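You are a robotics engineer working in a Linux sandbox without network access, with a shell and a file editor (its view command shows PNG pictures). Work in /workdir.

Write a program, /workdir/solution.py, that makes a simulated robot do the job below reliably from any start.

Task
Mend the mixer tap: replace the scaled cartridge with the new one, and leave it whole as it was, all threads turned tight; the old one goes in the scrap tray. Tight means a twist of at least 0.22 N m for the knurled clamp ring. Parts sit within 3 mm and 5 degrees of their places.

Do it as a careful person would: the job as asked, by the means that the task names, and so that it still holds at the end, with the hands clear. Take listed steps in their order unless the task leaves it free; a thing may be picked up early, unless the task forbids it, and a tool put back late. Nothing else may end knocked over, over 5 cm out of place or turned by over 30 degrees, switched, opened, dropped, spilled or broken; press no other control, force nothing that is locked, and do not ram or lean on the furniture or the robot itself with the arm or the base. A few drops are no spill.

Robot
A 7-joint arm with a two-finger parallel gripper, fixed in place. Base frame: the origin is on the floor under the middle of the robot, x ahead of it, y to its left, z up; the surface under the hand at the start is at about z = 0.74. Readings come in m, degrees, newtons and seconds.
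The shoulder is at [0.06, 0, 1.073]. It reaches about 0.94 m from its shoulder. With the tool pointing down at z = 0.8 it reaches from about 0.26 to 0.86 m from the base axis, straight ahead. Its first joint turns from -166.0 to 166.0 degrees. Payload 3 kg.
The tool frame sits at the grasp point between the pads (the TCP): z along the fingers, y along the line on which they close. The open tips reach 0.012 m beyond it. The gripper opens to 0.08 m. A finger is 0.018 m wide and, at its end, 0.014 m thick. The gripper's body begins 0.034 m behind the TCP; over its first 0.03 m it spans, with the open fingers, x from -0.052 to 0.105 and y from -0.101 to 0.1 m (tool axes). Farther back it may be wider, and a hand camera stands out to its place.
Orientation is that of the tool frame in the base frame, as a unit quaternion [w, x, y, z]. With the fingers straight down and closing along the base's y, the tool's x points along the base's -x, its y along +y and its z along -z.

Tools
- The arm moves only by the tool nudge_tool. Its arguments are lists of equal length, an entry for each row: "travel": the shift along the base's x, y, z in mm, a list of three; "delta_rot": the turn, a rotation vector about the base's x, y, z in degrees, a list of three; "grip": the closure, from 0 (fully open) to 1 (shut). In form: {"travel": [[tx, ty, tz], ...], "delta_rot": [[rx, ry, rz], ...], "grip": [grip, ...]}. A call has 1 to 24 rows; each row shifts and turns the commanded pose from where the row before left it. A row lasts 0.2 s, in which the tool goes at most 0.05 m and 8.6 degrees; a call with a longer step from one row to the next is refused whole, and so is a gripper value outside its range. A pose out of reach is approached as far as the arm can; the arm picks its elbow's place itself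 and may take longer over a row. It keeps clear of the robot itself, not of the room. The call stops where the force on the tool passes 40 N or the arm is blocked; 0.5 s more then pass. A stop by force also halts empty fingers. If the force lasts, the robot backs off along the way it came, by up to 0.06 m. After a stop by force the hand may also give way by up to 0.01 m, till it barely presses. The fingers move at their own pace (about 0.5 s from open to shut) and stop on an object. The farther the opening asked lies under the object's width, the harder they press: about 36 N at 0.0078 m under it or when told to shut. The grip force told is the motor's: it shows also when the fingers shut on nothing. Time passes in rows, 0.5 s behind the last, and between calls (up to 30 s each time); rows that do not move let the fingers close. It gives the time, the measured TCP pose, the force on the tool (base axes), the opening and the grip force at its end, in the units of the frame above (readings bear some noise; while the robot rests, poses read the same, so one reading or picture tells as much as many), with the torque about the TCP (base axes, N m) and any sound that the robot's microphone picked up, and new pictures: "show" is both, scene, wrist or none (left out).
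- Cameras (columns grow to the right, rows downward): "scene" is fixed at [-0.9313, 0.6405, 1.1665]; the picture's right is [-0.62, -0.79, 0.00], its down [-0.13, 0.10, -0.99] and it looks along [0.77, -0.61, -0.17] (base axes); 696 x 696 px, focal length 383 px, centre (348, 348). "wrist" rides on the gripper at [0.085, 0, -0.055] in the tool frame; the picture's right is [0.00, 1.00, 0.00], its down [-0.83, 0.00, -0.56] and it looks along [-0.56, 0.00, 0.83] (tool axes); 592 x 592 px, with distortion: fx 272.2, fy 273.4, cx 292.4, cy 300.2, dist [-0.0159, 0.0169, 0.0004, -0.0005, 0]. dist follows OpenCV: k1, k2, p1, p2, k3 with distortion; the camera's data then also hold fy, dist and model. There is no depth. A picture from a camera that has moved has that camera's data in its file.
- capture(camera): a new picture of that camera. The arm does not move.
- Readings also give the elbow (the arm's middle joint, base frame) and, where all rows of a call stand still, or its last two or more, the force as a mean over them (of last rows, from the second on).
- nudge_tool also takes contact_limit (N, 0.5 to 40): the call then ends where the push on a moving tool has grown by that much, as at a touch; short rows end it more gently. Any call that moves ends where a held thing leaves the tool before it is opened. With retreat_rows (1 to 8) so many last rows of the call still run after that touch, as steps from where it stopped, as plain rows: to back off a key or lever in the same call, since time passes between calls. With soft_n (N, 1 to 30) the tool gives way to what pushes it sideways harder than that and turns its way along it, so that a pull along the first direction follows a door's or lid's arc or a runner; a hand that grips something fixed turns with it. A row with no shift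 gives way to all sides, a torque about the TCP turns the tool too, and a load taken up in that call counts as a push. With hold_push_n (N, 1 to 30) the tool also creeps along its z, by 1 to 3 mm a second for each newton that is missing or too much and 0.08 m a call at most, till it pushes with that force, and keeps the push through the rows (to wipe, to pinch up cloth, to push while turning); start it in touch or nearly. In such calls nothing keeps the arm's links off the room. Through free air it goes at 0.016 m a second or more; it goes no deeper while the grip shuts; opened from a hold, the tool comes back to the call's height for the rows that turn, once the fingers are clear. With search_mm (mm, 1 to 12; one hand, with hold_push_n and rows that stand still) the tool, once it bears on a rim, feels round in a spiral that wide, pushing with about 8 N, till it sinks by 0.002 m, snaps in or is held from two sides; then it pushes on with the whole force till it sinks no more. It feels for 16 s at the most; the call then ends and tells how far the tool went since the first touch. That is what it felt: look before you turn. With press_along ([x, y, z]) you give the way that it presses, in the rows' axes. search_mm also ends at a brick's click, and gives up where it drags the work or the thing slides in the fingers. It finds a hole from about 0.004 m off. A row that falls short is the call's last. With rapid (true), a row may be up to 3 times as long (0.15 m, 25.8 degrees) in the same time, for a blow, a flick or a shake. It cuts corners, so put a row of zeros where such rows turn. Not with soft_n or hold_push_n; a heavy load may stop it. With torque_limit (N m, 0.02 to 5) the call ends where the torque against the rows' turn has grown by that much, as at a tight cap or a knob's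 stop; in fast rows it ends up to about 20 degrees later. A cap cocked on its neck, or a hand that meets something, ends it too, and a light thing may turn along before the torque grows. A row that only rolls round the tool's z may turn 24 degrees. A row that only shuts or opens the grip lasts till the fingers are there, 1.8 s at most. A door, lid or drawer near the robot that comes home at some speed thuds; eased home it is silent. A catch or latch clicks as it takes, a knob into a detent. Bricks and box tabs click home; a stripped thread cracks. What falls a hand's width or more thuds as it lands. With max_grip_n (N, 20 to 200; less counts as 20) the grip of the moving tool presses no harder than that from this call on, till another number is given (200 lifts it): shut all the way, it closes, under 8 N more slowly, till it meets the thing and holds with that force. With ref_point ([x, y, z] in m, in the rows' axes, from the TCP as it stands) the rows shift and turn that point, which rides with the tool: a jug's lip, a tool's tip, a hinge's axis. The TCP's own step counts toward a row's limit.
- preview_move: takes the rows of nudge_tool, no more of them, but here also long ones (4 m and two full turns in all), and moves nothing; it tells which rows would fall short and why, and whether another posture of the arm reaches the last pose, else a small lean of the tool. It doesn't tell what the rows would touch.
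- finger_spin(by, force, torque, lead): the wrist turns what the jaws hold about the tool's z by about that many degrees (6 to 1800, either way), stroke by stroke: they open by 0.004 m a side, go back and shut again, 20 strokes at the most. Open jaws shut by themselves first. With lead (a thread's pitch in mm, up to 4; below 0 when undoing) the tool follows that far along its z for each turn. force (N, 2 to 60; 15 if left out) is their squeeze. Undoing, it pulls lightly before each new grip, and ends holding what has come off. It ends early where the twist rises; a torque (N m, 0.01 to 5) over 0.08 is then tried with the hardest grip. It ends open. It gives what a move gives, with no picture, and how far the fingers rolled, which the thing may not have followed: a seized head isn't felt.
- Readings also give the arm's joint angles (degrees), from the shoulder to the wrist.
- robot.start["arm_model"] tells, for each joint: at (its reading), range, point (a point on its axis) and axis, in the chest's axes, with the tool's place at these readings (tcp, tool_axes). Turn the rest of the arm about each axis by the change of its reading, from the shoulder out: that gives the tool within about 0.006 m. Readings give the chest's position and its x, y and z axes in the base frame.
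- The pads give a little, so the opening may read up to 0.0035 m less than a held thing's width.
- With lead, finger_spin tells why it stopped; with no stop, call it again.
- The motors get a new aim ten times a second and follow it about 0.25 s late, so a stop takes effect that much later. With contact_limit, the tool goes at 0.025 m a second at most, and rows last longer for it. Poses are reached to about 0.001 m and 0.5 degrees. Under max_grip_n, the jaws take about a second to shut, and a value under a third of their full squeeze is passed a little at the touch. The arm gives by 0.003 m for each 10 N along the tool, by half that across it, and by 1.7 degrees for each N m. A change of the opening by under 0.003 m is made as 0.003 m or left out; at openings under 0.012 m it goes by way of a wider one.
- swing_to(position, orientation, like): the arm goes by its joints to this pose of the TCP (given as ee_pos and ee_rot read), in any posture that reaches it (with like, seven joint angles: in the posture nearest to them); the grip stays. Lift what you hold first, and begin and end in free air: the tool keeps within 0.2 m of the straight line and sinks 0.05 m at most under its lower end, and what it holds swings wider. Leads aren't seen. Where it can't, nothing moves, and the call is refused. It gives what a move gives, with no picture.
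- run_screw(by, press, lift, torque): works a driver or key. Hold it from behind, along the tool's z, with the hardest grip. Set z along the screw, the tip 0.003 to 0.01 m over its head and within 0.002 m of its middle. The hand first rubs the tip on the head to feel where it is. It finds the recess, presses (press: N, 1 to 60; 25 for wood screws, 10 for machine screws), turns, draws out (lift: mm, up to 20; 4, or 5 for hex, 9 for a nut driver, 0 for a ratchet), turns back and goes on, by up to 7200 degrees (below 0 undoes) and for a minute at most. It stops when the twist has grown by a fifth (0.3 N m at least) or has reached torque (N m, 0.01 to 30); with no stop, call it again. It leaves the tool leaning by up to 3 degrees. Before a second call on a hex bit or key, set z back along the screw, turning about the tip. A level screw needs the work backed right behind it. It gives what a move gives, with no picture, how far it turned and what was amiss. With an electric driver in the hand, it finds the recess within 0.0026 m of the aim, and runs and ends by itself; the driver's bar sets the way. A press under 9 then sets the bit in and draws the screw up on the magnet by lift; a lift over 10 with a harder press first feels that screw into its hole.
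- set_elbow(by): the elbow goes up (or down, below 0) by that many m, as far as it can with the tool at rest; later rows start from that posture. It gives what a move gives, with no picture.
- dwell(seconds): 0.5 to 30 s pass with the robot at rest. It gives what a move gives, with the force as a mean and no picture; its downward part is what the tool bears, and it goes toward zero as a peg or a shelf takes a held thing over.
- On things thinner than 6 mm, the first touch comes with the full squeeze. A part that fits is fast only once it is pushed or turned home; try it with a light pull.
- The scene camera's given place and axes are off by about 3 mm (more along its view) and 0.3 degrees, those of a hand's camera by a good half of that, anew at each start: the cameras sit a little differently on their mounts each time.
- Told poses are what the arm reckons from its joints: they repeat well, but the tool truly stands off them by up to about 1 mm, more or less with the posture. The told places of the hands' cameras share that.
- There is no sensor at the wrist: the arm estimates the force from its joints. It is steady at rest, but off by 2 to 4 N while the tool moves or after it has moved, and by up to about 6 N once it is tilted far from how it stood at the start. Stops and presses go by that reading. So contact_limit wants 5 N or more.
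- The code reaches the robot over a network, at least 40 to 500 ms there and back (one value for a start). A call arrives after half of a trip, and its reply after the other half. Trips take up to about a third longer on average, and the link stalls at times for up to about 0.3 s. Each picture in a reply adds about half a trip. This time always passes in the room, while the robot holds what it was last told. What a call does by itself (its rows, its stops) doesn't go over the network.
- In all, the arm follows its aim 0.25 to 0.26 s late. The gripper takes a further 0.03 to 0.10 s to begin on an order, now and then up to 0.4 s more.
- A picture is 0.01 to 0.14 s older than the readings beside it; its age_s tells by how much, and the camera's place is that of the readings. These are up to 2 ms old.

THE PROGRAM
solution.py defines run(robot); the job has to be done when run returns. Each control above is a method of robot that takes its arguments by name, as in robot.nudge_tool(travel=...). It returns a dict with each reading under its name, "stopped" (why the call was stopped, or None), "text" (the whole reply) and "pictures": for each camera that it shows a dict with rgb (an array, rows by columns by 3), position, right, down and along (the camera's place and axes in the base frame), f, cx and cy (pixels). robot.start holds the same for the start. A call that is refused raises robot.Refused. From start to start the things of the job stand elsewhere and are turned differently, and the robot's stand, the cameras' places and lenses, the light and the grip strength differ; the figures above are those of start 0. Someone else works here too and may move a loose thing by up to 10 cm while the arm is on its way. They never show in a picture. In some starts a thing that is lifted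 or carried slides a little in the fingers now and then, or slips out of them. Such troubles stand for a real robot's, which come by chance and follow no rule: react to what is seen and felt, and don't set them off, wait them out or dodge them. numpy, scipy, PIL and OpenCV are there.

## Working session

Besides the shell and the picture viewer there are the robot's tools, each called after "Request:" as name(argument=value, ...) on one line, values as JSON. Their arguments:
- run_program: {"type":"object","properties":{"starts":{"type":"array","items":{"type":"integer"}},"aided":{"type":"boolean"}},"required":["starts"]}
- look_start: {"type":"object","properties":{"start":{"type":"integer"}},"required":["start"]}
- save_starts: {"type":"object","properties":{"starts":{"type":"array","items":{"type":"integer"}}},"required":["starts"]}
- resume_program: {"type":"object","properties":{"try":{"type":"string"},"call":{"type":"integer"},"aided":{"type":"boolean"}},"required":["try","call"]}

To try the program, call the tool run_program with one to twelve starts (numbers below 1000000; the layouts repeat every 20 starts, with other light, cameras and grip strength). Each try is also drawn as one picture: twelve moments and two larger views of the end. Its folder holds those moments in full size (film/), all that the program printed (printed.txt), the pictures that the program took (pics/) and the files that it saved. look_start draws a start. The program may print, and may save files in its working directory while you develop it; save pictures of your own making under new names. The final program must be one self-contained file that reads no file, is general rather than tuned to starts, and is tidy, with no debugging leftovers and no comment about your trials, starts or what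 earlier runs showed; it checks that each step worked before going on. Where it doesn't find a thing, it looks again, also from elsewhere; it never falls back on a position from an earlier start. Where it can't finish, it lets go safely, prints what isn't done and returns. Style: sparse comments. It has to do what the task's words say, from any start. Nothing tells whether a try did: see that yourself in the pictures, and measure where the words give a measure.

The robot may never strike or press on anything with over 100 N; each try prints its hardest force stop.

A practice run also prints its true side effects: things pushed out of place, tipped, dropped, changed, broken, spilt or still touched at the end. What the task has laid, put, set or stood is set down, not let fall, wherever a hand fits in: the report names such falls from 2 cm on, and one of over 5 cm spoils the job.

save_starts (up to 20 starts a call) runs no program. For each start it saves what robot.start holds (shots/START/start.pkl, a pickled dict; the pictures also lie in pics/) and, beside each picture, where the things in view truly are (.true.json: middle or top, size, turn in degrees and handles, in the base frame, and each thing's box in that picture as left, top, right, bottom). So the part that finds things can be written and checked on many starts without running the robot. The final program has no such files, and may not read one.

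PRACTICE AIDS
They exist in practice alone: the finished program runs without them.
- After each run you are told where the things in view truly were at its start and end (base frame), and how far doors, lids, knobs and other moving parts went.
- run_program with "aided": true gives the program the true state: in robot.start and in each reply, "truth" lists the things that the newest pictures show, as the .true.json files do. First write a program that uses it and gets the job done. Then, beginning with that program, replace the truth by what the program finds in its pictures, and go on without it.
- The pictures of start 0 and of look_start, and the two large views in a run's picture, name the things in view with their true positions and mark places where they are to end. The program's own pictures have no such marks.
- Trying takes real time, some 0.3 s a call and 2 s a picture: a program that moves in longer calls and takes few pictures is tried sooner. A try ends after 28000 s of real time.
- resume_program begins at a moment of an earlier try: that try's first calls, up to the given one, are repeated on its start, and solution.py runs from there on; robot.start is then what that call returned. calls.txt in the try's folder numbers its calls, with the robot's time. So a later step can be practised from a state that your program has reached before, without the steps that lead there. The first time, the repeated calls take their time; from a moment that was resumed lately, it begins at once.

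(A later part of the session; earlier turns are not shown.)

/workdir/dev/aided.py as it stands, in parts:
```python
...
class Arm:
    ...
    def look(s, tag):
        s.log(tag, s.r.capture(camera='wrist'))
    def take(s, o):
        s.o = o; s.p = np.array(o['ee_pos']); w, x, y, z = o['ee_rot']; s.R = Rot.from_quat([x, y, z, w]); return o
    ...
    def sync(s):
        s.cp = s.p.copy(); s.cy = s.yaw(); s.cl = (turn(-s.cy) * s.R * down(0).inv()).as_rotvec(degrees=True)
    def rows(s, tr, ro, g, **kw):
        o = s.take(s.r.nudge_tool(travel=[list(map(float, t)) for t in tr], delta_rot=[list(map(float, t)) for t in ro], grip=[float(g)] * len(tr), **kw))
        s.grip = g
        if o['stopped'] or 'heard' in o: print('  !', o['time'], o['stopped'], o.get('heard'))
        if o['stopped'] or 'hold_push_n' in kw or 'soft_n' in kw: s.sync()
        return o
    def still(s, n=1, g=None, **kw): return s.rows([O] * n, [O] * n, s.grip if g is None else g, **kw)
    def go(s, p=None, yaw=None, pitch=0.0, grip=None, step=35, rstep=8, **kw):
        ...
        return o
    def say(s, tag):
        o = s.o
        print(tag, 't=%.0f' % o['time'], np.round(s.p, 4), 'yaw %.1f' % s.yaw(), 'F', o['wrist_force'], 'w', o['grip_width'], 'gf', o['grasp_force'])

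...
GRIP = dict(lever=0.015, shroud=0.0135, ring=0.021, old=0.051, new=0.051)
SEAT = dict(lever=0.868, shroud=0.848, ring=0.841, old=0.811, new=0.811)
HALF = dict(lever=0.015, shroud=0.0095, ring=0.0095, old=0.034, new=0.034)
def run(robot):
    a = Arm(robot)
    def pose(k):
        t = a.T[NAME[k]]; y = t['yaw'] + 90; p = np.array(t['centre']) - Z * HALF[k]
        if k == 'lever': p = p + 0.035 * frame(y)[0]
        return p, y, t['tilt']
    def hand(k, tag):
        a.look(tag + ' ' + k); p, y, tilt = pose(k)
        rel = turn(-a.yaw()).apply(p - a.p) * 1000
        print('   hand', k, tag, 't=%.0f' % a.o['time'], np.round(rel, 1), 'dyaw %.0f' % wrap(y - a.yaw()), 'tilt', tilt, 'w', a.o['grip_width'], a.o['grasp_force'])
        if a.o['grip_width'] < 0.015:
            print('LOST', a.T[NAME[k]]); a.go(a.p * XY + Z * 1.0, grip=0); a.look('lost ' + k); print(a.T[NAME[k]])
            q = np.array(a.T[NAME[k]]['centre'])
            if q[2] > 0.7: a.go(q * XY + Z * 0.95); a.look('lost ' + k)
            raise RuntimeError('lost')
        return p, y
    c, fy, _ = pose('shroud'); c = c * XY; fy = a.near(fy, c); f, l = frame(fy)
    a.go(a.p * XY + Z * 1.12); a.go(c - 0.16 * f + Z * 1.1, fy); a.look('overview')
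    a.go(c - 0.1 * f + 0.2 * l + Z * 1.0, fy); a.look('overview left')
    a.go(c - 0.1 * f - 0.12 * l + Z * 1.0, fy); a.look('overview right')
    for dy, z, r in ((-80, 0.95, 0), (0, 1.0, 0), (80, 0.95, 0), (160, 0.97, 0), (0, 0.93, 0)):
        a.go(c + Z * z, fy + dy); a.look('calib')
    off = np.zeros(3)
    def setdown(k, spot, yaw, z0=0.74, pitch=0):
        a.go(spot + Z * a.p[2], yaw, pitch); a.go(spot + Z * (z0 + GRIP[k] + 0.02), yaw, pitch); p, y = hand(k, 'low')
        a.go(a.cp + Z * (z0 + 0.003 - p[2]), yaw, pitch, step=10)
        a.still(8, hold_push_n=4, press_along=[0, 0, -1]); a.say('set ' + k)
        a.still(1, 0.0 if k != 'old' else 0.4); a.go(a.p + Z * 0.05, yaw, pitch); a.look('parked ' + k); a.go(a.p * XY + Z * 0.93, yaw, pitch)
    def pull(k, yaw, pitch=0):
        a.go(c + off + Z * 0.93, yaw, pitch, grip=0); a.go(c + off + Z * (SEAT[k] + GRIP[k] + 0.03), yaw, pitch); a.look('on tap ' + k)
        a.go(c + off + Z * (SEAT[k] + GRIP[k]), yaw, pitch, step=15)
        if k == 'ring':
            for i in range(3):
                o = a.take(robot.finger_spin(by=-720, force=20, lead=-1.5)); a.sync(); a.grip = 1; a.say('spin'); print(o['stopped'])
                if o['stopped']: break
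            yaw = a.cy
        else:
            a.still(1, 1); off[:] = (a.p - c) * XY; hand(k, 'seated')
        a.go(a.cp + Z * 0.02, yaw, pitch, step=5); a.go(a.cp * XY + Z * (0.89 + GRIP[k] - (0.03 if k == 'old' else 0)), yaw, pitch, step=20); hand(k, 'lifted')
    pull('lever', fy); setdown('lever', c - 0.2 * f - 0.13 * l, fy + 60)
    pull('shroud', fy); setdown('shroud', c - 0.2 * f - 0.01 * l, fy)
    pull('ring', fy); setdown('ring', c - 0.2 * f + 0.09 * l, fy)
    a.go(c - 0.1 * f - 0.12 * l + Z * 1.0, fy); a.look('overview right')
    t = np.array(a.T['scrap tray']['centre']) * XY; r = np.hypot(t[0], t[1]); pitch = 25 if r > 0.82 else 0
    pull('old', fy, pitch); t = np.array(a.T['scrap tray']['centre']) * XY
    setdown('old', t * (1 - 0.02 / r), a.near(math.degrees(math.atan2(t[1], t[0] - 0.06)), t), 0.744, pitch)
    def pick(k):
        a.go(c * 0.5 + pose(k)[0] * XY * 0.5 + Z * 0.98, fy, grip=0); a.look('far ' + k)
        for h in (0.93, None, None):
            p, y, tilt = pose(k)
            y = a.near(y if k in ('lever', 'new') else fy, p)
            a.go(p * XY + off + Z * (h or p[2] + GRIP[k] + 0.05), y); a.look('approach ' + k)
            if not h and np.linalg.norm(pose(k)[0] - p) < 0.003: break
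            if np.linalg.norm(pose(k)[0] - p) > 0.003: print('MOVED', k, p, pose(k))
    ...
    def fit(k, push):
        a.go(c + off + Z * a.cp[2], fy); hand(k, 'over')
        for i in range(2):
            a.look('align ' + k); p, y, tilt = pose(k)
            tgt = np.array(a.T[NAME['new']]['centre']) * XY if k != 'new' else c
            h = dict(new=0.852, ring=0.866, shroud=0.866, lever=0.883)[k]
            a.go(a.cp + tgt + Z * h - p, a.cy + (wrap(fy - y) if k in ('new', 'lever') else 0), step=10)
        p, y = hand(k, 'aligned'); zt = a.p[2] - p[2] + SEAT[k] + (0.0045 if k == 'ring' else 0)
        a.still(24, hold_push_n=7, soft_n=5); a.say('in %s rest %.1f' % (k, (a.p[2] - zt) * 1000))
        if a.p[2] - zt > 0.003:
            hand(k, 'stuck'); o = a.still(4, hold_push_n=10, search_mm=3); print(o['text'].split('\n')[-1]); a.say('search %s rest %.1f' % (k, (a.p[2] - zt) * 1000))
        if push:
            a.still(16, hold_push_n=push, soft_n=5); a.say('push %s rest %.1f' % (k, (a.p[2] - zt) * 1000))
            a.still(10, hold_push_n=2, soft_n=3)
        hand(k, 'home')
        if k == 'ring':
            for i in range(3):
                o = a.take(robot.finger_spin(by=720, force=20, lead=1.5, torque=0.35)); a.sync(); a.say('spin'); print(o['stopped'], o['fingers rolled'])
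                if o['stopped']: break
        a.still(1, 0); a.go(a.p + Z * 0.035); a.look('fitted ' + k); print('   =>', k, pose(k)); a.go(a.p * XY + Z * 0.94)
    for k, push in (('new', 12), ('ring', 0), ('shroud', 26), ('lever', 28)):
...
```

```bash
cd /workdir; python3 - <<'EOF'
s=open('dev/aided.py').read()
s=s.replace('''    def say(s, tag):''','''    def roll(s, by, rise=0.0, step=20, **kw):
        n = max(1, math.ceil(abs(by) / step))
        s.cp = s.cp + Z * rise; s.cy += by
        return s.rows([Z * rise * 1000 / n] * n, [Z * by / n] * n, s.grip, **kw)
    def say(s, tag):''')
s=s.replace('''            for i in range(3):
                o = a.take(robot.finger_spin(by=-720, force=20, lead=-1.5)); a.sync(); a.grip = 1; a.say('spin'); print(o['stopped'])
                if o['stopped']: break
            yaw = a.cy
''','''            a.still(1, 0.25); done = 0
            for i in range(9):
                a.roll(lo - a.cy); a.go(c + off + Z * (SEAT[k] + GRIP[k] + min(done * 1.5e-3 / 360, 0.0045))); a.still(1, 1)
                if i == 0:
                    T = []
                    for j in range(6): a.roll(4); T.append(a.o['torque'][2])
                    print('   undo', T)
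                by = hi - a.cy; a.roll(by, by * 1.5e-3 / 360); done += hi - lo; a.look('unscrew'); z = a.p[2]; f0 = a.o['wrist_force'][2]
                a.go(a.cp + Z * 0.005, step=2); print('   stroke', done, 'ring', pose(k), 'rose %.1f' % ((a.p[2] - z) * 1000), f0, a.o['wrist_force'], a.o['grip_width'])
                if a.p[2] - z > 0.0035: break
                a.go(a.cp - Z * 0.005); a.still(1, 0.25)
            else: raise RuntimeError('ring')
            yaw = a.cy
''')
s=s.replace('''    off = np.zeros(3)
''','''    off = np.zeros(3)
    lo, hi = a.cy + a.o['joint angles'][6] - 100, a.cy + a.o['joint angles'][6] + 180
''')
s=s.replace('''            for i in range(3):
                o = a.take(robot.finger_spin(by=720, force=20, lead=1.5, torque=0.35)); a.sync(); a.say('spin'); print(o['stopped'], o['fingers rolled'])
                if o['stopped']: break
''','''            done = 0
            for i in range(9):
                y0 = a.cy; by = lo - a.cy
                if i == 0: o = a.roll(by, step=10, hold_push_n=5)
                else: o = a.roll(by, by * 1.5e-3 / 360, step=15, torque_limit=0.3)
                done += y0 - a.yaw(); a.look('screw'); print('   stroke %.0f' % done, 'ring', pose(k), a.p, a.o['wrist_force'], a.o['torque'][2])
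                if o['stopped'] and done > 700: break
                a.still(1, 0.25); a.roll(hi - a.cy); a.go(c + off + Z * (SEAT[k] + GRIP[k] + max(0.0045 - done * 1.5e-3 / 360, 0))); a.still(1, 1)
            a.still(1, 0.25); a.roll(fy + 40 - a.cy); a.go(c + off + Z * (SEAT[k] + GRIP[k]))
            T = []
            for j in range(8): a.roll(-5); T.append(a.o['torque'][2])
            print('   free', T, np.mean(T)); a.roll(40); a.still(1, 1); T = []
            for j in range(10): a.roll(-5); T.append(a.o['torque'][2])
            print('   tight', T, np.mean(T)); a.roll(2)
''')
s=s.replace("a.go(a.p + Z * 0.035); a.look('fitted ' + k)","a.go(a.p + Z * 0.035, fy); a.look('fitted ' + k)")
open('dev/aided.py','w').write(s)
EOF
cp dev/aided.py solution.py
```

```text
(no output)
```

Request:
run_program(starts=[1], aided=true)

```text
start 1: the program crashed; ended at 151 s after 121 calls; force stops 0; side effects: none; picture: runs/016_start1/film.png
truly, at the start (base frame, m): new cartridge middle [0.057, 0.608, 0.778], turned -30.0 degrees; mixer shroud middle [0.285, 0.687, 0.858], turned 0.0 degrees; mixer lever middle [0.285, 0.652, 0.883], turned 0.0 degrees; scrap tray top [0.506, 0.678, 0.744], turned -25.0 degrees
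truly, at the end (base frame, m): new cartridge middle [0.057, 0.608, 0.778], turned -30.0 degrees; knurled clamp ring middle [0.195, 0.486, 0.75], turned -129.0 degrees; mixer shroud middle [0.296, 0.487, 0.749], turned 0.0 degrees; mixer lever middle [0.445, 0.47, 0.755], turned 60.0 degrees; scaled cartridge middle [0.285, 0.686, 0.845], turned 0.0 degrees; scrap tray top [0.506, 0.678, 0.744], turned -25.0 degrees; mixer tap body middle [0.285, 0.661, 0.794], turned 0.0 degrees; mixer tap leaflet middle [0.248, 0.914, 0.873], turned 8.0 degrees; scrap tray middle [0.506, 0.678, 0.755], turned -25.0 degrees; spare parts tray middle [0.024, 0.606, 0.745], turned -11.0 degrees
w 0.0435 30.9
set lever t=40 [0.4143 0.4879 0.7547] yaw 150.3 F [-0.4, -1.4, 3.3] w 0.0435 gf 30.8
   hand shroud seated t=50 [ -0.2  -0.6 -12.3] dyaw 0 tilt 0 w 0.0468 30.9
  ! 52.3 None pop
   hand shroud lifted t=53 [ -0.1  -0.7 -13.1] dyaw 0 tilt 0 w 0.0468 31.0
   hand shroud low t=57 [ -0.4  -0.4 -12.5] dyaw 0 tilt 0 w 0.0468 31.0
set shroud t=60 [0.2947 0.4869 0.7529] yaw 89.8 F [-0.8, 1.7, 3.8] w 0.0468 gf 30.7
   undo [-0.08, -0.07, -0.02, -0.04, 0.06, 0.02]
   stroke 280.0 ring (array([0.285 , 0.687 , 0.8425]), 11.0, 0) rose 0.0 3.7 [1.1, 4.2, -7.9] 0.0411
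   stroke 560.0 ring (array([0.285 , 0.687 , 0.8435]), -70.0, 0) rose 0.0 3.8 [-0.3, 2.8, -8.1] 0.0402
   stroke 840.0 ring (array([0.285 , 0.687 , 0.8445]), 210.0, 0) rose 0.0 1.8 [-1.4, 3.4, -8.6] 0.0414
   stroke 1120.0 ring (array([0.285 , 0.687 , 0.8455]), 130.0, 0) rose 4.2 2.3 [-0.7, 0.5, -1.8] 0.0414
   hand ring lifted t=123 [ -0.4  -0.6 -22.5] dyaw -128 tilt 0 w 0.0414 31.4
   hand ring low t=129 [ -0.7  -1.1 -21.4] dyaw -129 tilt 0 w 0.0414 30.3
set ring t=133 [0.194  0.4866 0.7618] yaw 89.8 F [0.1, -0.7, 2.9] w 0.0414 gf 30.8
   hand old seated t=146 [ -0.5  -0.6 -49.8] dyaw 0 tilt 0 w 0.0462 31.0
  ! 147.1 stopped in row 5: the held thing left the tool; the commanded pose is now the measured one None
   hand old lifted t=148 [ -0.8   0.1 -66.6] dyaw 0 tilt 0 w 0.0084 31.1
LOST {'name': 'scaled cartridge', 'centre': [0.285, 0.686, 0.879], 'size': [0.035, 0.037, 0.068], 'yaw': 0.0, 'tilt': 0, 'foot_top_z': [0.845, 0.913]}
{'name': 'scaled cartridge', 'centre': [0.285, 0.686, 0.845], 'size': [0.035, 0.037, 0.068], 'yaw': 0.0, 'tilt': 0, 'foot_top_z': [0.811, 0.879]}
Traceback (most recent call last):
  File "solution.py", line 123, in run
    pull('old', fy, pitch); t = np.array(a.T['scrap tray']['centre']) * XY
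    ~~~~^^^^^^^^^^^^^^^^^^
  File "solution.py", line 117, in pull
    a.go(a.cp + Z * 0.02, yaw, pitch, step=5); a.go(a.cp * XY + Z * (0.89 + GRIP[k] - (0.03 if k == 'old' else 0)), yaw, pitch, step=20); hand(k, 'lifted')
                                                                                                                                          ~~~~^^^^^^^^^^^^^
  File "solution.py", line 83, in hand
    raise RuntimeError('lost')
RuntimeError: lost
```

```bash
cd /workdir; D=$(ls -d runs/* | tail -1); sed -n '11,50p' $D/printed.txt | cut -c1-170
```

```text
   undo [-0.08, -0.07, -0.02, -0.04, 0.06, 0.02]
   stroke 280.0 ring (array([0.285 , 0.687 , 0.8425]), 11.0, 0) rose 0.0 3.7 [1.1, 4.2, -7.9] 0.0411
   stroke 560.0 ring (array([0.285 , 0.687 , 0.8435]), -70.0, 0) rose 0.0 3.8 [-0.3, 2.8, -8.1] 0.0402
   stroke 840.0 ring (array([0.285 , 0.687 , 0.8445]), 210.0, 0) rose 0.0 1.8 [-1.4, 3.4, -8.6] 0.0414
   stroke 1120.0 ring (array([0.285 , 0.687 , 0.8455]), 130.0, 0) rose 4.2 2.3 [-0.7, 0.5, -1.8] 0.0414
   hand ring lifted t=123 [ -0.4  -0.6 -22.5] dyaw -128 tilt 0 w 0.0414 31.4
   hand ring low t=129 [ -0.7  -1.1 -21.4] dyaw -129 tilt 0 w 0.0414 30.3
set ring t=133 [0.194  0.4866 0.7618] yaw 89.8 F [0.1, -0.7, 2.9] w 0.0414 gf 30.8
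   hand old seated t=146 [ -0.5  -0.6 -49.8] dyaw 0 tilt 0 w 0.0462 31.0
  ! 147.1 stopped in row 5: the held thing left the tool; the commanded pose is now the measured one None
   hand old lifted t=148 [ -0.8   0.1 -66.6] dyaw 0 tilt 0 w 0.0084 31.1
LOST {'name': 'scaled cartridge', 'centre': [0.285, 0.686, 0.879], 'size': [0.035, 0.037, 0.068], 'yaw': 0.0, 'tilt': 0, 'foot_top_z': [0.845, 0.913]}
{'name': 'scaled cartridge', 'centre': [0.285, 0.686, 0.845], 'size': [0.035, 0.037, 0.068], 'yaw': 0.0, 'tilt': 0, 'foot_top_z': [0.811, 0.879]}
Traceback (most recent call last):
  File "solution.py", line 123, in run
    pull('old', fy, pitch); t = np.array(a.T['scrap tray']['centre']) * XY
    ~~~~^^^^^^^^^^^^^^^^^^
  File "solution.py", line 117, in pull
    a.go(a.cp + Z * 0.02, yaw, pitch, step=5); a.go(a.cp * XY + Z * (0.89 + GRIP[k] - (0.03 if k == 'old' else 0)), yaw, pitch, step=20); hand(k, 'lifted')
                                                                                                                                          ~~~~^^^^^^^^^^^^^
  File "solution.py", line 83, in hand
    raise RuntimeError('lost')
RuntimeError: lost
```

```bash
cd /workdir; python3 - <<'EOF'
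s=open('dev/aided.py').read()
s=s.replace("pitch = 25 if r > 0.82 else 0","pitch = 15 if r > 0.85 else 0").replace("pull('old', fy, pitch)","pull('old', fy)").replace("t * (1 - 0.02 / r)","t * (1 - (0.05 if pitch else 0.02) / r)")
s=s.replace("z0 + 0.003 - p[2]","z0 + 0.003 + pitch * 0.0003 - p[2]")
s=s.replace("def run(robot):\n","def run(robot):\n    try: job(robot)\n    except RuntimeError as e: print('FAILED', e)\n    print('.' * 1500)\ndef job(robot):\n")
s=s.replace("    print('.' * 1500)\n","    print(' ' * 3000)\n")
open('dev/aided.py','w').write(s)
EOF
cp dev/aided.py solution.py
```

```text
(no output)
```

Request:
run_program(starts=[3,5,9,12], aided=true)

```text
start 3: the program ran to its end; ended at 287 s after 241 calls; force stops 0; side effects: none; picture: runs/017_start3/film.png
truly, at the start (base frame, m): new cartridge middle [0.435, 0.377, 0.778], turned 116.0 degrees; mixer shroud middle [0.652, 0.249, 0.858], turned -45.0 degrees; mixer lever middle [0.627, 0.224, 0.883], turned -45.0 degrees; scrap tray top [0.8, 0.04, 0.744], turned -21.0 degrees; spare parts tray middle [0.422, 0.347, 0.745], turned -70.0 degrees; yellow pyjama top middle [0.367, 0.727, 0.775], its own corners (two of the hem, then the upper outer ends) [[0.315, 0.676, 0.742], [0.355, 0.719, 0.741], [0.459, 0.692, 0.744], [0.278, 0.726, 0.741]], the middle of its top edge [0.451, 0.782, 0.742], 19% lying open
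truly, at the end (base frame, m): new cartridge middle [0.652, 0.248, 0.845], turned -47.0 degrees; knurled clamp ring middle [0.653, 0.249, 0.851], turned -85.0 degrees; mixer shroud middle [0.503, 0.178, 0.749], turned -46.0 degrees; mixer lever middle [0.612, -0.019, 0.755], turned 15.0 degrees; scaled cartridge middle [0.779, 0.038, 0.778], turned -94.0 degrees; scrap tray top [0.801, 0.04, 0.744], turned -21.0 degrees; mixer tap body middle [0.634, 0.231, 0.794], turned -46.0 degrees; spare parts tray middle [0.422, 0.347, 0.745], turned -70.0 degrees; scrap tray middle [0.801, 0.04, 0.755], turned -21.0 degrees; mixer tap leaflet middle [0.857, 0.376, 0.873], turned -47.0 degrees

start 5: the program ran to its end; ended at 327 s after 282 calls; force stops 0; side effects: none; picture: runs/017_start5/film.png
truly, at the start (base frame, m): new cartridge middle [0.363, -0.316, 0.778], turned 166.0 degrees; mixer shroud middle [0.213, -0.617, 0.858], turned -135.0 degrees; mixer lever middle [0.189, -0.592, 0.883], turned -135.0 degrees; scrap tray top [0.004, -0.722, 0.744], turned -110.0 degrees; mixer tap body middle [0.195, -0.598, 0.794], turned -135.0 degrees
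truly, at the end (base frame, m): mixer shroud middle [0.214, -0.617, 0.858], turned -135.0 degrees; mixer lever middle [0.189, -0.592, 0.883], turned -135.0 degrees; scaled cartridge middle [0.003, -0.7, 0.778], turned 174.0 degrees; scrap tray top [0.004, -0.722, 0.744], turned -110.0 degrees; mixer tap body middle [0.195, -0.598, 0.794], turned -135.0 degrees; mixer tap leaflet middle [0.364, -0.783, 0.873], turned -143.0 degrees; scrap tray middle [0.004, -0.722, 0.755], turned -110.0 degrees; spare parts tray middle [0.326, -0.345, 0.745], turned -159.0 degrees

start 9: the program ran to its end; ended at 440 s after 288 calls; force stops 0; side effects: none; picture: runs/017_start9/film.png
truly, at the start (base frame, m): new cartridge middle [0.434, 0.371, 0.774], turned -65.0 degrees; mixer shroud middle [0.758, 0.214, 0.858], turned -45.0 degrees; mixer lever middle [0.733, 0.189, 0.883], turned -45.0 degrees; scrap tray top [0.937, 0.015, 0.744], turned -42.0 degrees
truly, at the end (base frame, m): mixer shroud middle [0.76, 0.214, 0.859], turned -44.0 degrees; mixer lever middle [0.735, 0.189, 0.883], turned -45.0 degrees; scaled cartridge middle [0.9, 0.015, 0.778], turned -89.0 degrees; scrap tray top [0.937, 0.015, 0.744], turned -42.0 degrees; mixer tap body middle [0.74, 0.196, 0.794], turned -48.0 degrees; mixer tap leaflet middle [0.954, 0.329, 0.873], turned -55.0 degrees; spare parts tray middle [0.548, 0.312, 0.745], turned -30.0 degrees; scrap tray middle [0.937, 0.015, 0.755], turned -42.0 degrees

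start 12: the program ran to its end; ended at 430 s after 276 calls; force stops 0; side effects: none; picture: runs/017_start12/film.png
truly, at the start (base frame, m): new cartridge middle [0.506, 0.415, 0.778], turned 136.0 degrees; mixer shroud middle [0.723, 0.249, 0.858], turned -45.0 degrees; mixer lever middle [0.698, 0.224, 0.883], turned -45.0 degrees; scrap tray top [0.871, 0.081, 0.744], turned -29.0 degrees; spare parts tray middle [0.537, 0.425, 0.745], turned -25.0 degrees; mixer tap body middle [0.704, 0.23, 0.794], turned -45.0 degrees
truly, at the end (base frame, m): mixer shroud middle [0.723, 0.249, 0.858], turned -45.0 degrees; mixer lever middle [0.698, 0.224, 0.883], turned -44.0 degrees; scaled cartridge middle [0.834, 0.076, 0.778], turned -83.0 degrees; scrap tray top [0.871, 0.081, 0.744], turned -29.0 degrees; mixer tap body middle [0.704, 0.23, 0.794], turned -45.0 degrees; mixer tap leaflet middle [0.889, 0.393, 0.873], turned -44.0 degrees; scrap tray middle [0.871, 0.081, 0.755], turned -29.0 degrees; spare parts tray middle [0.537, 0.425, 0.745], turned -25.0 degrees
```

```bash
cd /workdir; D=$(ls -d runs/* | tail -4 | head -1); echo $D; sed -n '18,200p' $D/printed.txt | cut -c1-150 | sed 's/array//g'
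```

```text
runs/017_start12
set ring t=163 [0.5177 0.1709 0.7611] yaw 45.2 F [0.6, -1.5, 3.4] w 0.0402 gf 32.0
   hand old seated t=178 [ -2.4  -0.6 -50.7] dyaw 1 tilt 0 w 0.0238 32.5
   hand old lifted t=181 [ -2.3  -0.1 -50.2] dyaw 1 tilt 0 w 0.0238 32.3
   hand old low t=186 [  2.5   0.1 -50.9] dyaw 1 tilt 15 w 0.0238 31.9
set old t=190 [0.8219 0.0754 0.7973] yaw 5.5 F [-0.2, -0.2, 3.2] w 0.0238 gf 32.2
   hand new picked t=210 [  1.1  -0.  -47.4] dyaw -0 tilt 2 w 0.0242 31.9
   hand new up t=212 [  1.2  -0.1 -48.1] dyaw -0 tilt 2 w 0.0242 31.8
   hand new over t=218 [  1.1   0.1 -48.4] dyaw 0 tilt 2 w 0.0242 32.2
   hand new aligned t=222 [  1.3   0.4 -48. ] dyaw -0 tilt 2 w 0.0242 32.0
in new rest 0.9 t=228 [0.722  0.247  0.8599] yaw 45.3 F [-2.0, -2.0, 6.1] w 0.0242 gf 32.1
push new rest 0.9 t=232 [0.722  0.247  0.8599] yaw 45.3 F [0.6, -1.7, 10.3] w 0.0242 gf 32.1
   hand new home t=235 [  0.8   0.5 -48. ] dyaw -0 tilt 2 w 0.0242 31.9
   => new (([0.722, 0.248, 0.811]), 45.0, 0)
   hand ring picked t=250 [ -0.1  -0.1 -20.6] dyaw -119 tilt 0 w 0.0402 32.1
   hand ring up t=253 [ -0.6  -0.3 -21.2] dyaw -119 tilt 0 w 0.0402 32.4
   hand ring over t=256 [ -0.6  -0.9 -21. ] dyaw -119 tilt 0 w 0.0402 32.5
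   hand ring aligned t=260 [ -0.9  -0.7 -21.1] dyaw -119 tilt 0 w 0.0402 31.9
in ring rest -0.1 t=266 [0.7232 0.2496 0.8665] yaw 45.2 F [-0.5, 1.0, 4.9] w 0.0402 gf 32.3
   hand ring home t=266 [ -0.6  -0.3 -21. ] dyaw -119 tilt 0 w 0.0402 32.3
   stroke 129 ring (([0.723 , 0.249 , 0.8445]), 157.0, 0) [0.7226 0.2485 0.8662] [-3.5, -2.2, 3.9] -0.01
   stroke 409 ring (([0.723 , 0.249 , 0.8435]), 245.0, 0) [0.7226 0.2484 0.8634] [-8.3, -6.1, 4.0] -0.06
   stroke 689 ring (([0.723 , 0.249 , 0.8425]), -34.0, 0) [0.7223 0.2512 0.8614] [0.8, -1.8, -0.5] 0.12
  ! 310.2 stopped in row 7: the torque grew by the amount asked; the commanded pose is now the measured one None
   stroke 780 ring (([0.723 , 0.249 , 0.8425]), 235.0, 0) [0.7234 0.2479 0.8603] [1.4, 0.9, 1.7] 0.1
   free [-0.1, 0.07, 0.08, 0.07, -0.01, 0.0, 0.03, -0.01] 0.016250000000000004
   tight [-0.08, 0.02, -0.27, -0.03, -0.12, -0.1, 0.05, 0.0, 0.04, 0.01] -0.048
   => ring (([0.723 , 0.249 , 0.8425]), 187.0, 0)
   hand shroud picked t=354 [ -0.1  -0.4 -11.7] dyaw -0 tilt 0 w 0.0468 31.9
   hand shroud up t=356 [  0.7  -0.3 -12.3] dyaw -0 tilt 0 w 0.0468 32.4
   hand shroud over t=359 [  0.1   0.1 -12.4] dyaw -0 tilt 0 w 0.0468 31.8
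   hand shroud aligned t=364 [  0.2   0.1 -12.1] dyaw -0 tilt 0 w 0.0468 32.3
in shroud rest 9.5 t=370 [0.722  0.2493 0.8696] yaw 45.0 F [4.5, 1.2, 0.7] w 0.0468 gf 31.9
   hand shroud stuck t=370 [ -0.2  -0.2 -13.1] dyaw -0 tilt 0 w 0.0468 31.9
  ! 376.2 stopped in row 4: it sank and bears again, or is held from two sides; the commanded pose is now the measured one None
stopped in row 4: it sank and bears again, or is held from two sides; the commanded pose is now the measured one
search shroud rest 1.5 t=376 [0.723  0.2497 0.8616] yaw 45.0 F [-0.7, -1.5, 1.9] w 0.0468 gf 32.0
  ! 380.2 None snap
push shroud rest -0.2 t=380 [0.7227 0.2494 0.8599] yaw 45.0 F [-1.5, -1.9, 25.5] w 0.0468 gf 32.0
   hand shroud home t=383 [ -0.1  -0.5 -11.4] dyaw -0 tilt 0 w 0.0468 31.6
   => shroud (([0.723 , 0.249 , 0.8485]), 45.0, 0)
   hand lever picked t=399 [  0.1  -0.2 -14.7] dyaw 0 tilt 0 w 0.0436 32.6
   hand lever up t=402 [  0.1  -0.3 -14.9] dyaw 0 tilt 0 w 0.0436 31.9
   hand lever over t=405 [  0.2   0.3 -15.2] dyaw 1 tilt 0 w 0.0434 31.2
   hand lever aligned t=409 [  0.1  -0.6 -14.7] dyaw 0 tilt 0 w 0.0434 31.0
in lever rest 1.2 t=416 [0.7229 0.2494 0.8839] yaw 45.2 F [1.5, 0.5, 6.2] w 0.0434 gf 31.4
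  ! 419.7 None snap
push lever rest 0.1 t=420 [0.7229 0.2493 0.8828] yaw 45.2 F [-4.6, -1.8, 26.8] w 0.0434 gf 31.6
   hand lever home t=423 [ -0.5   0.3 -14.8] dyaw 1 tilt 0 w 0.0434 32.1
   => lever (([0.72231304, 0.24917689, 0.868     ]), 46.0, 0)
DONE
                                                                                                                                                      
```

```bash
cd /workdir; for s in 3 5 9; do echo "== $s"; grep -v -E "hand .* (up|over|seated|lifted|low|home|picked)|^set|^ *$|pop" runs/017_start$s/printed.txt | cut -c1-140 | sed 's/array//g; s/the commanded pose is now the measured one//; s/stopped in row//'; done; grep "hand" runs/017_start3/printed.txt | tail -8
```

```text
== 3
   undo [-0.14, 0.0, -0.01, -0.07, -0.01, -0.04]
   stroke 280.0 ring (([0.652 , 0.249 , 0.8425]), -35.0, 0) rose 0.0 -2.1 [4.4, 1.6, -10.3] 0.0415
   stroke 560.0 ring (([0.652 , 0.249 , 0.8435]), 246.0, 0) rose 0.0 -1.2 [3.4, 2.6, -11.5] 0.0406
   stroke 840.0 ring (([0.652 , 0.249 , 0.8445]), 166.0, 0) rose 0.0 0.7 [3.8, 0.9, -9.2] 0.0409
   stroke 1120.0 ring (([0.652 , 0.249 , 0.8455]), 86.0, 0) rose 5.5 -2.6 [0.3, 0.6, -2.5] 0.0415
   hand new aligned t=170 [  0.4   0.2 -47.2] dyaw 0 tilt 1 w 0.0242 42.3
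in new rest 2.1 t=176 [0.6509 0.248  0.8603] yaw 44.9 F [-0.3, -2.3, 7.0] w 0.0242 gf 41.5
push new rest 2.1 t=180 [0.6509 0.248  0.8603] yaw 44.9 F [0.7, -0.2, 10.3] w 0.0239 gf 42.2
   => new (([0.651, 0.248, 0.811]), 45.0, 0)
   hand ring aligned t=199 [ -1.1  -0.9 -21.3] dyaw -105 tilt 0 w 0.0415 42.1
in ring rest 0.2 t=204 [0.6525 0.2497 0.867 ] yaw 45.0 F [-4.3, 2.1, 6.3] w 0.0415 gf 41.6
   stroke 134 ring (([0.652 , 0.249 , 0.8445]), 167.0, 0) [0.6521 0.2486 0.8667] [-0.9, 0.4, 3.1] 0.14
   stroke 415 ring (([0.652 , 0.249 , 0.8435]), 247.0, 0) [0.6522 0.2505 0.8627] [-3.2, -1.3, 0.3] -0.05
   stroke 696 ring (([0.652 , 0.249 , 0.8425]), -31.0, 0) [0.6524 0.2495 0.8611] [-4.4, -0.7, 2.2] -0.04
   stroke 976 ring (([0.653 , 0.249 , 0.8415]), 50.0, 0) [0.6525 0.2497 0.8602] [-6.5, -1.7, 5.9] -0.08
  ! 250.7  2: the torque grew by the amount asked;  None
   stroke 976 ring (([0.653 , 0.249 , 0.8415]), 49.0, 0) [0.6531 0.249  0.8583] [-1.2, -0.1, 0.6] 0.2
   free [0.05, -0.02, -0.04, -0.02, 0.0, -0.05, 0.02, 0.04] -0.0025
   tight [-0.02, 0.08, 0.09, 0.0, 0.04, 0.02, 0.09, 0.04, -0.04, -0.07] 0.023
   => ring (([0.653 , 0.249 , 0.8415]), 5.0, 0)
MOVED shroud [0.517  0.1    0.7395] (([0.513 , 0.117 , 0.7405]), 45.0, 0)
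MOVED shroud [0.513  0.117  0.7405] (([0.502 , 0.175 , 0.7395]), 45.0, 0)
LOST {'name': 'mixer shroud', 'centre': [0.503, 0.178, 0.749], 'size': [0.047, 0.047, 0.019], 'yaw': -46.0, 'tilt': 0, 'foot_top_z': [0.74, 
{'name': 'mixer shroud', 'centre': [0.503, 0.178, 0.749], 'size': [0.047, 0.047, 0.019], 'yaw': -46.0, 'tilt': 0, 'foot_top_z': [0.74, 0.759
FAILED lost
== 5
   undo [-0.01, 0.06, 0.08, 0.09, 0.09, 0.11]
   stroke 280.0 ring (([ 0.213 , -0.617 ,  0.8425]), 234.0, 0) rose 0.0 -2.7 [0.5, -6.8, -13.4] 0.0412
   stroke 560.0 ring (([ 0.213 , -0.617 ,  0.8435]), 155.0, 0) rose 0.0 -0.5 [1.5, -4.8, -11.6] 0.0415
   stroke 840.0 ring (([ 0.213 , -0.617 ,  0.8445]), 76.0, 0) rose 0.0 -2.2 [-2.0, -6.6, -12.6] 0.0403
   stroke 1120.0 ring (([ 0.214 , -0.616 ,  0.8455]), -5.0, 0) rose 4.4 -3.4 [1.7, -1.1, -3.9] 0.0413
   hand new aligned t=162 [  0.5   0.1 -48.4] dyaw 0 tilt 1 w 0.0241 33.0
in new rest 1.0 t=167 [ 0.212  -0.6153  0.8604] yaw -45.3 F [1.3, 2.8, 4.0] w 0.0241 gf 33.3
push new rest 0.9 t=171 [ 0.2121 -0.6153  0.8603] yaw -45.3 F [0.6, 6.3, 12.7] w 0.0241 gf 32.7
   => new (([ 0.213, -0.616,  0.811]), -45.0, 0)
   hand ring aligned t=190 [ -0.1   0.1 -20.4] dyaw -111 tilt 0 w 0.0413 33.0
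in ring rest 0.7 t=195 [ 0.2133 -0.6169  0.8666] yaw -44.8 F [0.7, 1.8, 5.6] w 0.0411 gf 32.7
   stroke 129 ring (([ 0.214 , -0.617 ,  0.8445]), 73.0, 0) [ 0.2129 -0.6166  0.8658] [-0.7, 0.0, 4.2] 0.0
   stroke 410 ring (([ 0.214 , -0.617 ,  0.8435]), 155.0, 0) [ 0.2126 -0.6167  0.8632] [-1.2, -1.2, 0.5] -0.01
   stroke 690 ring (([ 0.213 , -0.617 ,  0.8425]), 235.0, 0) [ 0.2133 -0.6166  0.8609] [0.0, -0.7, 3.1] 0.1
   stroke 970 ring (([ 0.214 , -0.617 ,  0.8415]), -46.0, 0) [ 0.2123 -0.6167  0.8599] [-0.7, -2.6, -2.3] 0.08
  ! 242.3  2: the torque grew by the amount asked;  None
   stroke 974 ring (([ 0.214 , -0.617 ,  0.8415]), -46.0, 0) [ 0.2135 -0.6153  0.8587] [0.1, -0.9, -0.3] 0.38
   free [-0.06, 0.01, -0.02, -0.03, -0.07, 0.1, 0.08, 0.06] 0.00875
   tight [0.02, -0.13, -0.16, -0.13, -0.18, -0.18, -0.11, 0.04, 0.0, 0.19] -0.06400000000000002
   => ring (([ 0.214 , -0.617 ,  0.8415]), 266.0, 0)
   hand shroud aligned t=279 [  0.6  -0.1 -12.3] dyaw 1 tilt 0 w 0.0467 32.6
in shroud rest 11.3 t=284 [ 0.2128 -0.6157  0.8716] yaw -45.6 F [1.0, 2.7, 6.3] w 0.0467 gf 32.6
   hand shroud stuck t=284 [  0.4  -0.1 -11.1] dyaw 1 tilt 0 w 0.0467 32.6
  ! 287.8  4: it sank and bears again, or is held from two sides;  None
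 4: it sank and bears again, or is held from two sides; 
search shroud rest 2.1 t=288 [ 0.2138 -0.6166  0.8624] yaw -45.5 F [2.9, -0.4, -0.4] w 0.0465 gf 32.8
  ! 291.6 None snap
push shroud rest 0.7 t=292 [ 0.2132 -0.6164  0.861 ] yaw -45.5 F [1.2, 0.2, 24.1] w 0.0465 gf 32.9
   => shroud (([ 0.214 , -0.617 ,  0.8485]), -45.0, 0)
   hand lever aligned t=311 [ -2.1   0.2 -14.9] dyaw 1 tilt 0 w 0.0432 33.4
in lever rest 1.1 t=316 [ 0.2156 -0.6188  0.884 ] yaw -45.6 F [2.4, -1.5, 5.8] w 0.0432 gf 33.2
  ! 320.2 None snap
push lever rest -0.3 t=320 [ 0.216  -0.6187  0.8826] yaw -45.6 F [1.9, 2.0, 26.5] w 0.0433 gf 33.6
   => lever (([ 0.21374874, -0.61674874,  0.868     ]), -45.0, 0)
DONE
== 9
   undo [-0.12, -0.14, 0.16, -0.05, -0.04, -0.05]
   stroke 280.0 ring (([0.758 , 0.214 , 0.8425]), -39.0, 0) rose 0.0 -1.9 [6.6, -1.4, -11.0] 0.0403
   stroke 560.0 ring (([0.758 , 0.214 , 0.8435]), 242.0, 0) rose 0.0 -5.7 [7.8, 0.1, -13.6] 0.0414
   stroke 840.0 ring (([0.758 , 0.214 , 0.8445]), 163.0, 0) rose 0.0 -1.7 [7.4, 0.8, -10.4] 0.0413
   stroke 1120.0 ring (([0.758 , 0.214 , 0.8465]), 81.0, 0) rose 5.1 -1.4 [-2.1, 0.1, -1.7] 0.0403
   hand new aligned t=217 [  0.1   0.4 -49.4] dyaw 0 tilt 0 w 0.0239 41.6
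in new rest 0.2 t=223 [0.7578 0.2129 0.8606] yaw 44.6 F [-4.8, -1.0, 6.2] w 0.0239 gf 41.1
push new rest 0.1 t=227 [0.7578 0.2128 0.8605] yaw 44.6 F [-4.2, -1.7, 10.9] w 0.0239 gf 41.0
   => new (([0.757, 0.213, 0.811]), 45.0, 0)
   hand ring aligned t=254 [  1.3   0.3 -20.3] dyaw -119 tilt 0 w 0.0403 41.3
in ring rest -0.3 t=260 [0.7577 0.2126 0.8655] yaw 45.1 F [1.9, 1.4, 5.7] w 0.0403 gf 41.5
   stroke 125 ring (([0.758 , 0.214 , 0.8445]), 161.0, 0) [0.7582 0.2146 0.8651] [5.4, 4.9, 2.5] 0.12
   stroke 405 ring (([0.758 , 0.214 , 0.8435]), 243.0, 0) [0.7588 0.2107 0.8617] [6.3, 5.2, 0.1] -0.03
   stroke 685 ring (([0.759 , 0.214 , 0.8425]), -38.0, 0) [0.7591 0.2112 0.8611] [6.9, 5.0, 1.5] 0.02
  ! 302.6  2: the torque grew by the amount asked;  None
   stroke 694 ring (([0.76  , 0.214 , 0.8425]), -40.0, 0) [0.7551 0.2121 0.858 ] [-2.4, -0.1, -0.4] -0.04
   stroke 975 ring (([0.76  , 0.214 , 0.8415]), 40.0, 0) [0.7603 0.2128 0.8625] [-0.6, 2.2, 1.9] 0.11
  ! 325.3  12: the torque grew by the amount asked;  None
   stroke 1119 ring (([0.76  , 0.214 , 0.8405]), 264.0, 0) [0.7591 0.2117 0.8609] [-0.3, 1.7, -0.1] -0.56
   free [-0.18, -0.13, -0.08, -0.03, 0.07, 0.09, -0.08, -0.08] -0.0525
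   tight [0.87, 0.8, 0.6, 0.51, 0.23, 0.12, -0.28, 0.66, 0.67, 0.34] 0.45199999999999996
   => ring (([0.76  , 0.213 , 0.8405]), 260.0, 0)
   hand shroud aligned t=376 [ -0.5   0.5 -12.2] dyaw -1 tilt 0 w 0.0467 40.6
in shroud rest 11.9 t=382 [0.761  0.2123 0.8721] yaw 46.2 F [0.3, -0.2, 4.7] w 0.0467 gf 40.8
   hand shroud stuck t=382 [ -0.9   0.5 -12.6] dyaw -1 tilt 1 w 0.0467 40.8
  ! 386.7  4: it sank and bears again, or is held from two sides;  None
 4: it sank and bears again, or is held from two sides; 
search shroud rest 12.1 t=387 [0.7599 0.2117 0.8723] yaw 46.4 F [1.0, 0.8, 0.5] w 0.0467 gf 41.4
push shroud rest 0.5 t=391 [0.7604 0.2138 0.8607] yaw 46.2 F [-4.7, 0.7, 26.7] w 0.0466 gf 41.0
   => shroud (([0.76  , 0.214 , 0.8495]), 46.0, 0)
   hand lever aligned t=420 [  2.    1.1 -15.6] dyaw -0 tilt 0 w 0.0433 39.9
in lever rest 0.8 t=426 [0.7584 0.2112 0.8844] yaw 45.7 F [0.9, 2.5, 5.8] w 0.0433 gf 39.5
  ! 430.4 None snap
push lever rest -0.3 t=430 [0.7589 0.2117 0.8833] yaw 45.7 F [-5.1, 1.2, 27.2] w 0.0433 gf 40.7
   => lever (([0.75974874, 0.21374874, 0.868     ]), 45.0, 0)
DONE
   hand new aligned t=170 [  0.4   0.2 -47.2] dyaw 0 tilt 1 w 0.0242 42.3
   hand new home t=182 [  0.5  -0.2 -46.3] dyaw 0 tilt 1 w 0.0239 41.7
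   hand ring picked t=193 [ -0.8  -0.  -20.7] dyaw -105 tilt 0 w 0.0415 42.3
   hand ring up t=195 [ -1.6  -0.4 -21.3] dyaw -105 tilt 0 w 0.0415 41.7
   hand ring over t=197 [ -1.6  -0.1 -21.6] dyaw -105 tilt 0 w 0.0415 41.6
   hand ring aligned t=199 [ -1.1  -0.9 -21.3] dyaw -105 tilt 0 w 0.0415 42.1
   hand ring home t=204 [ -0.8  -0.1 -21.5] dyaw -104 tilt 0 w 0.0415 41.6
   hand shroud picked t=283 [ 34.9  50.  -14.5] dyaw -1 tilt 0 w 0.0 32.7
```

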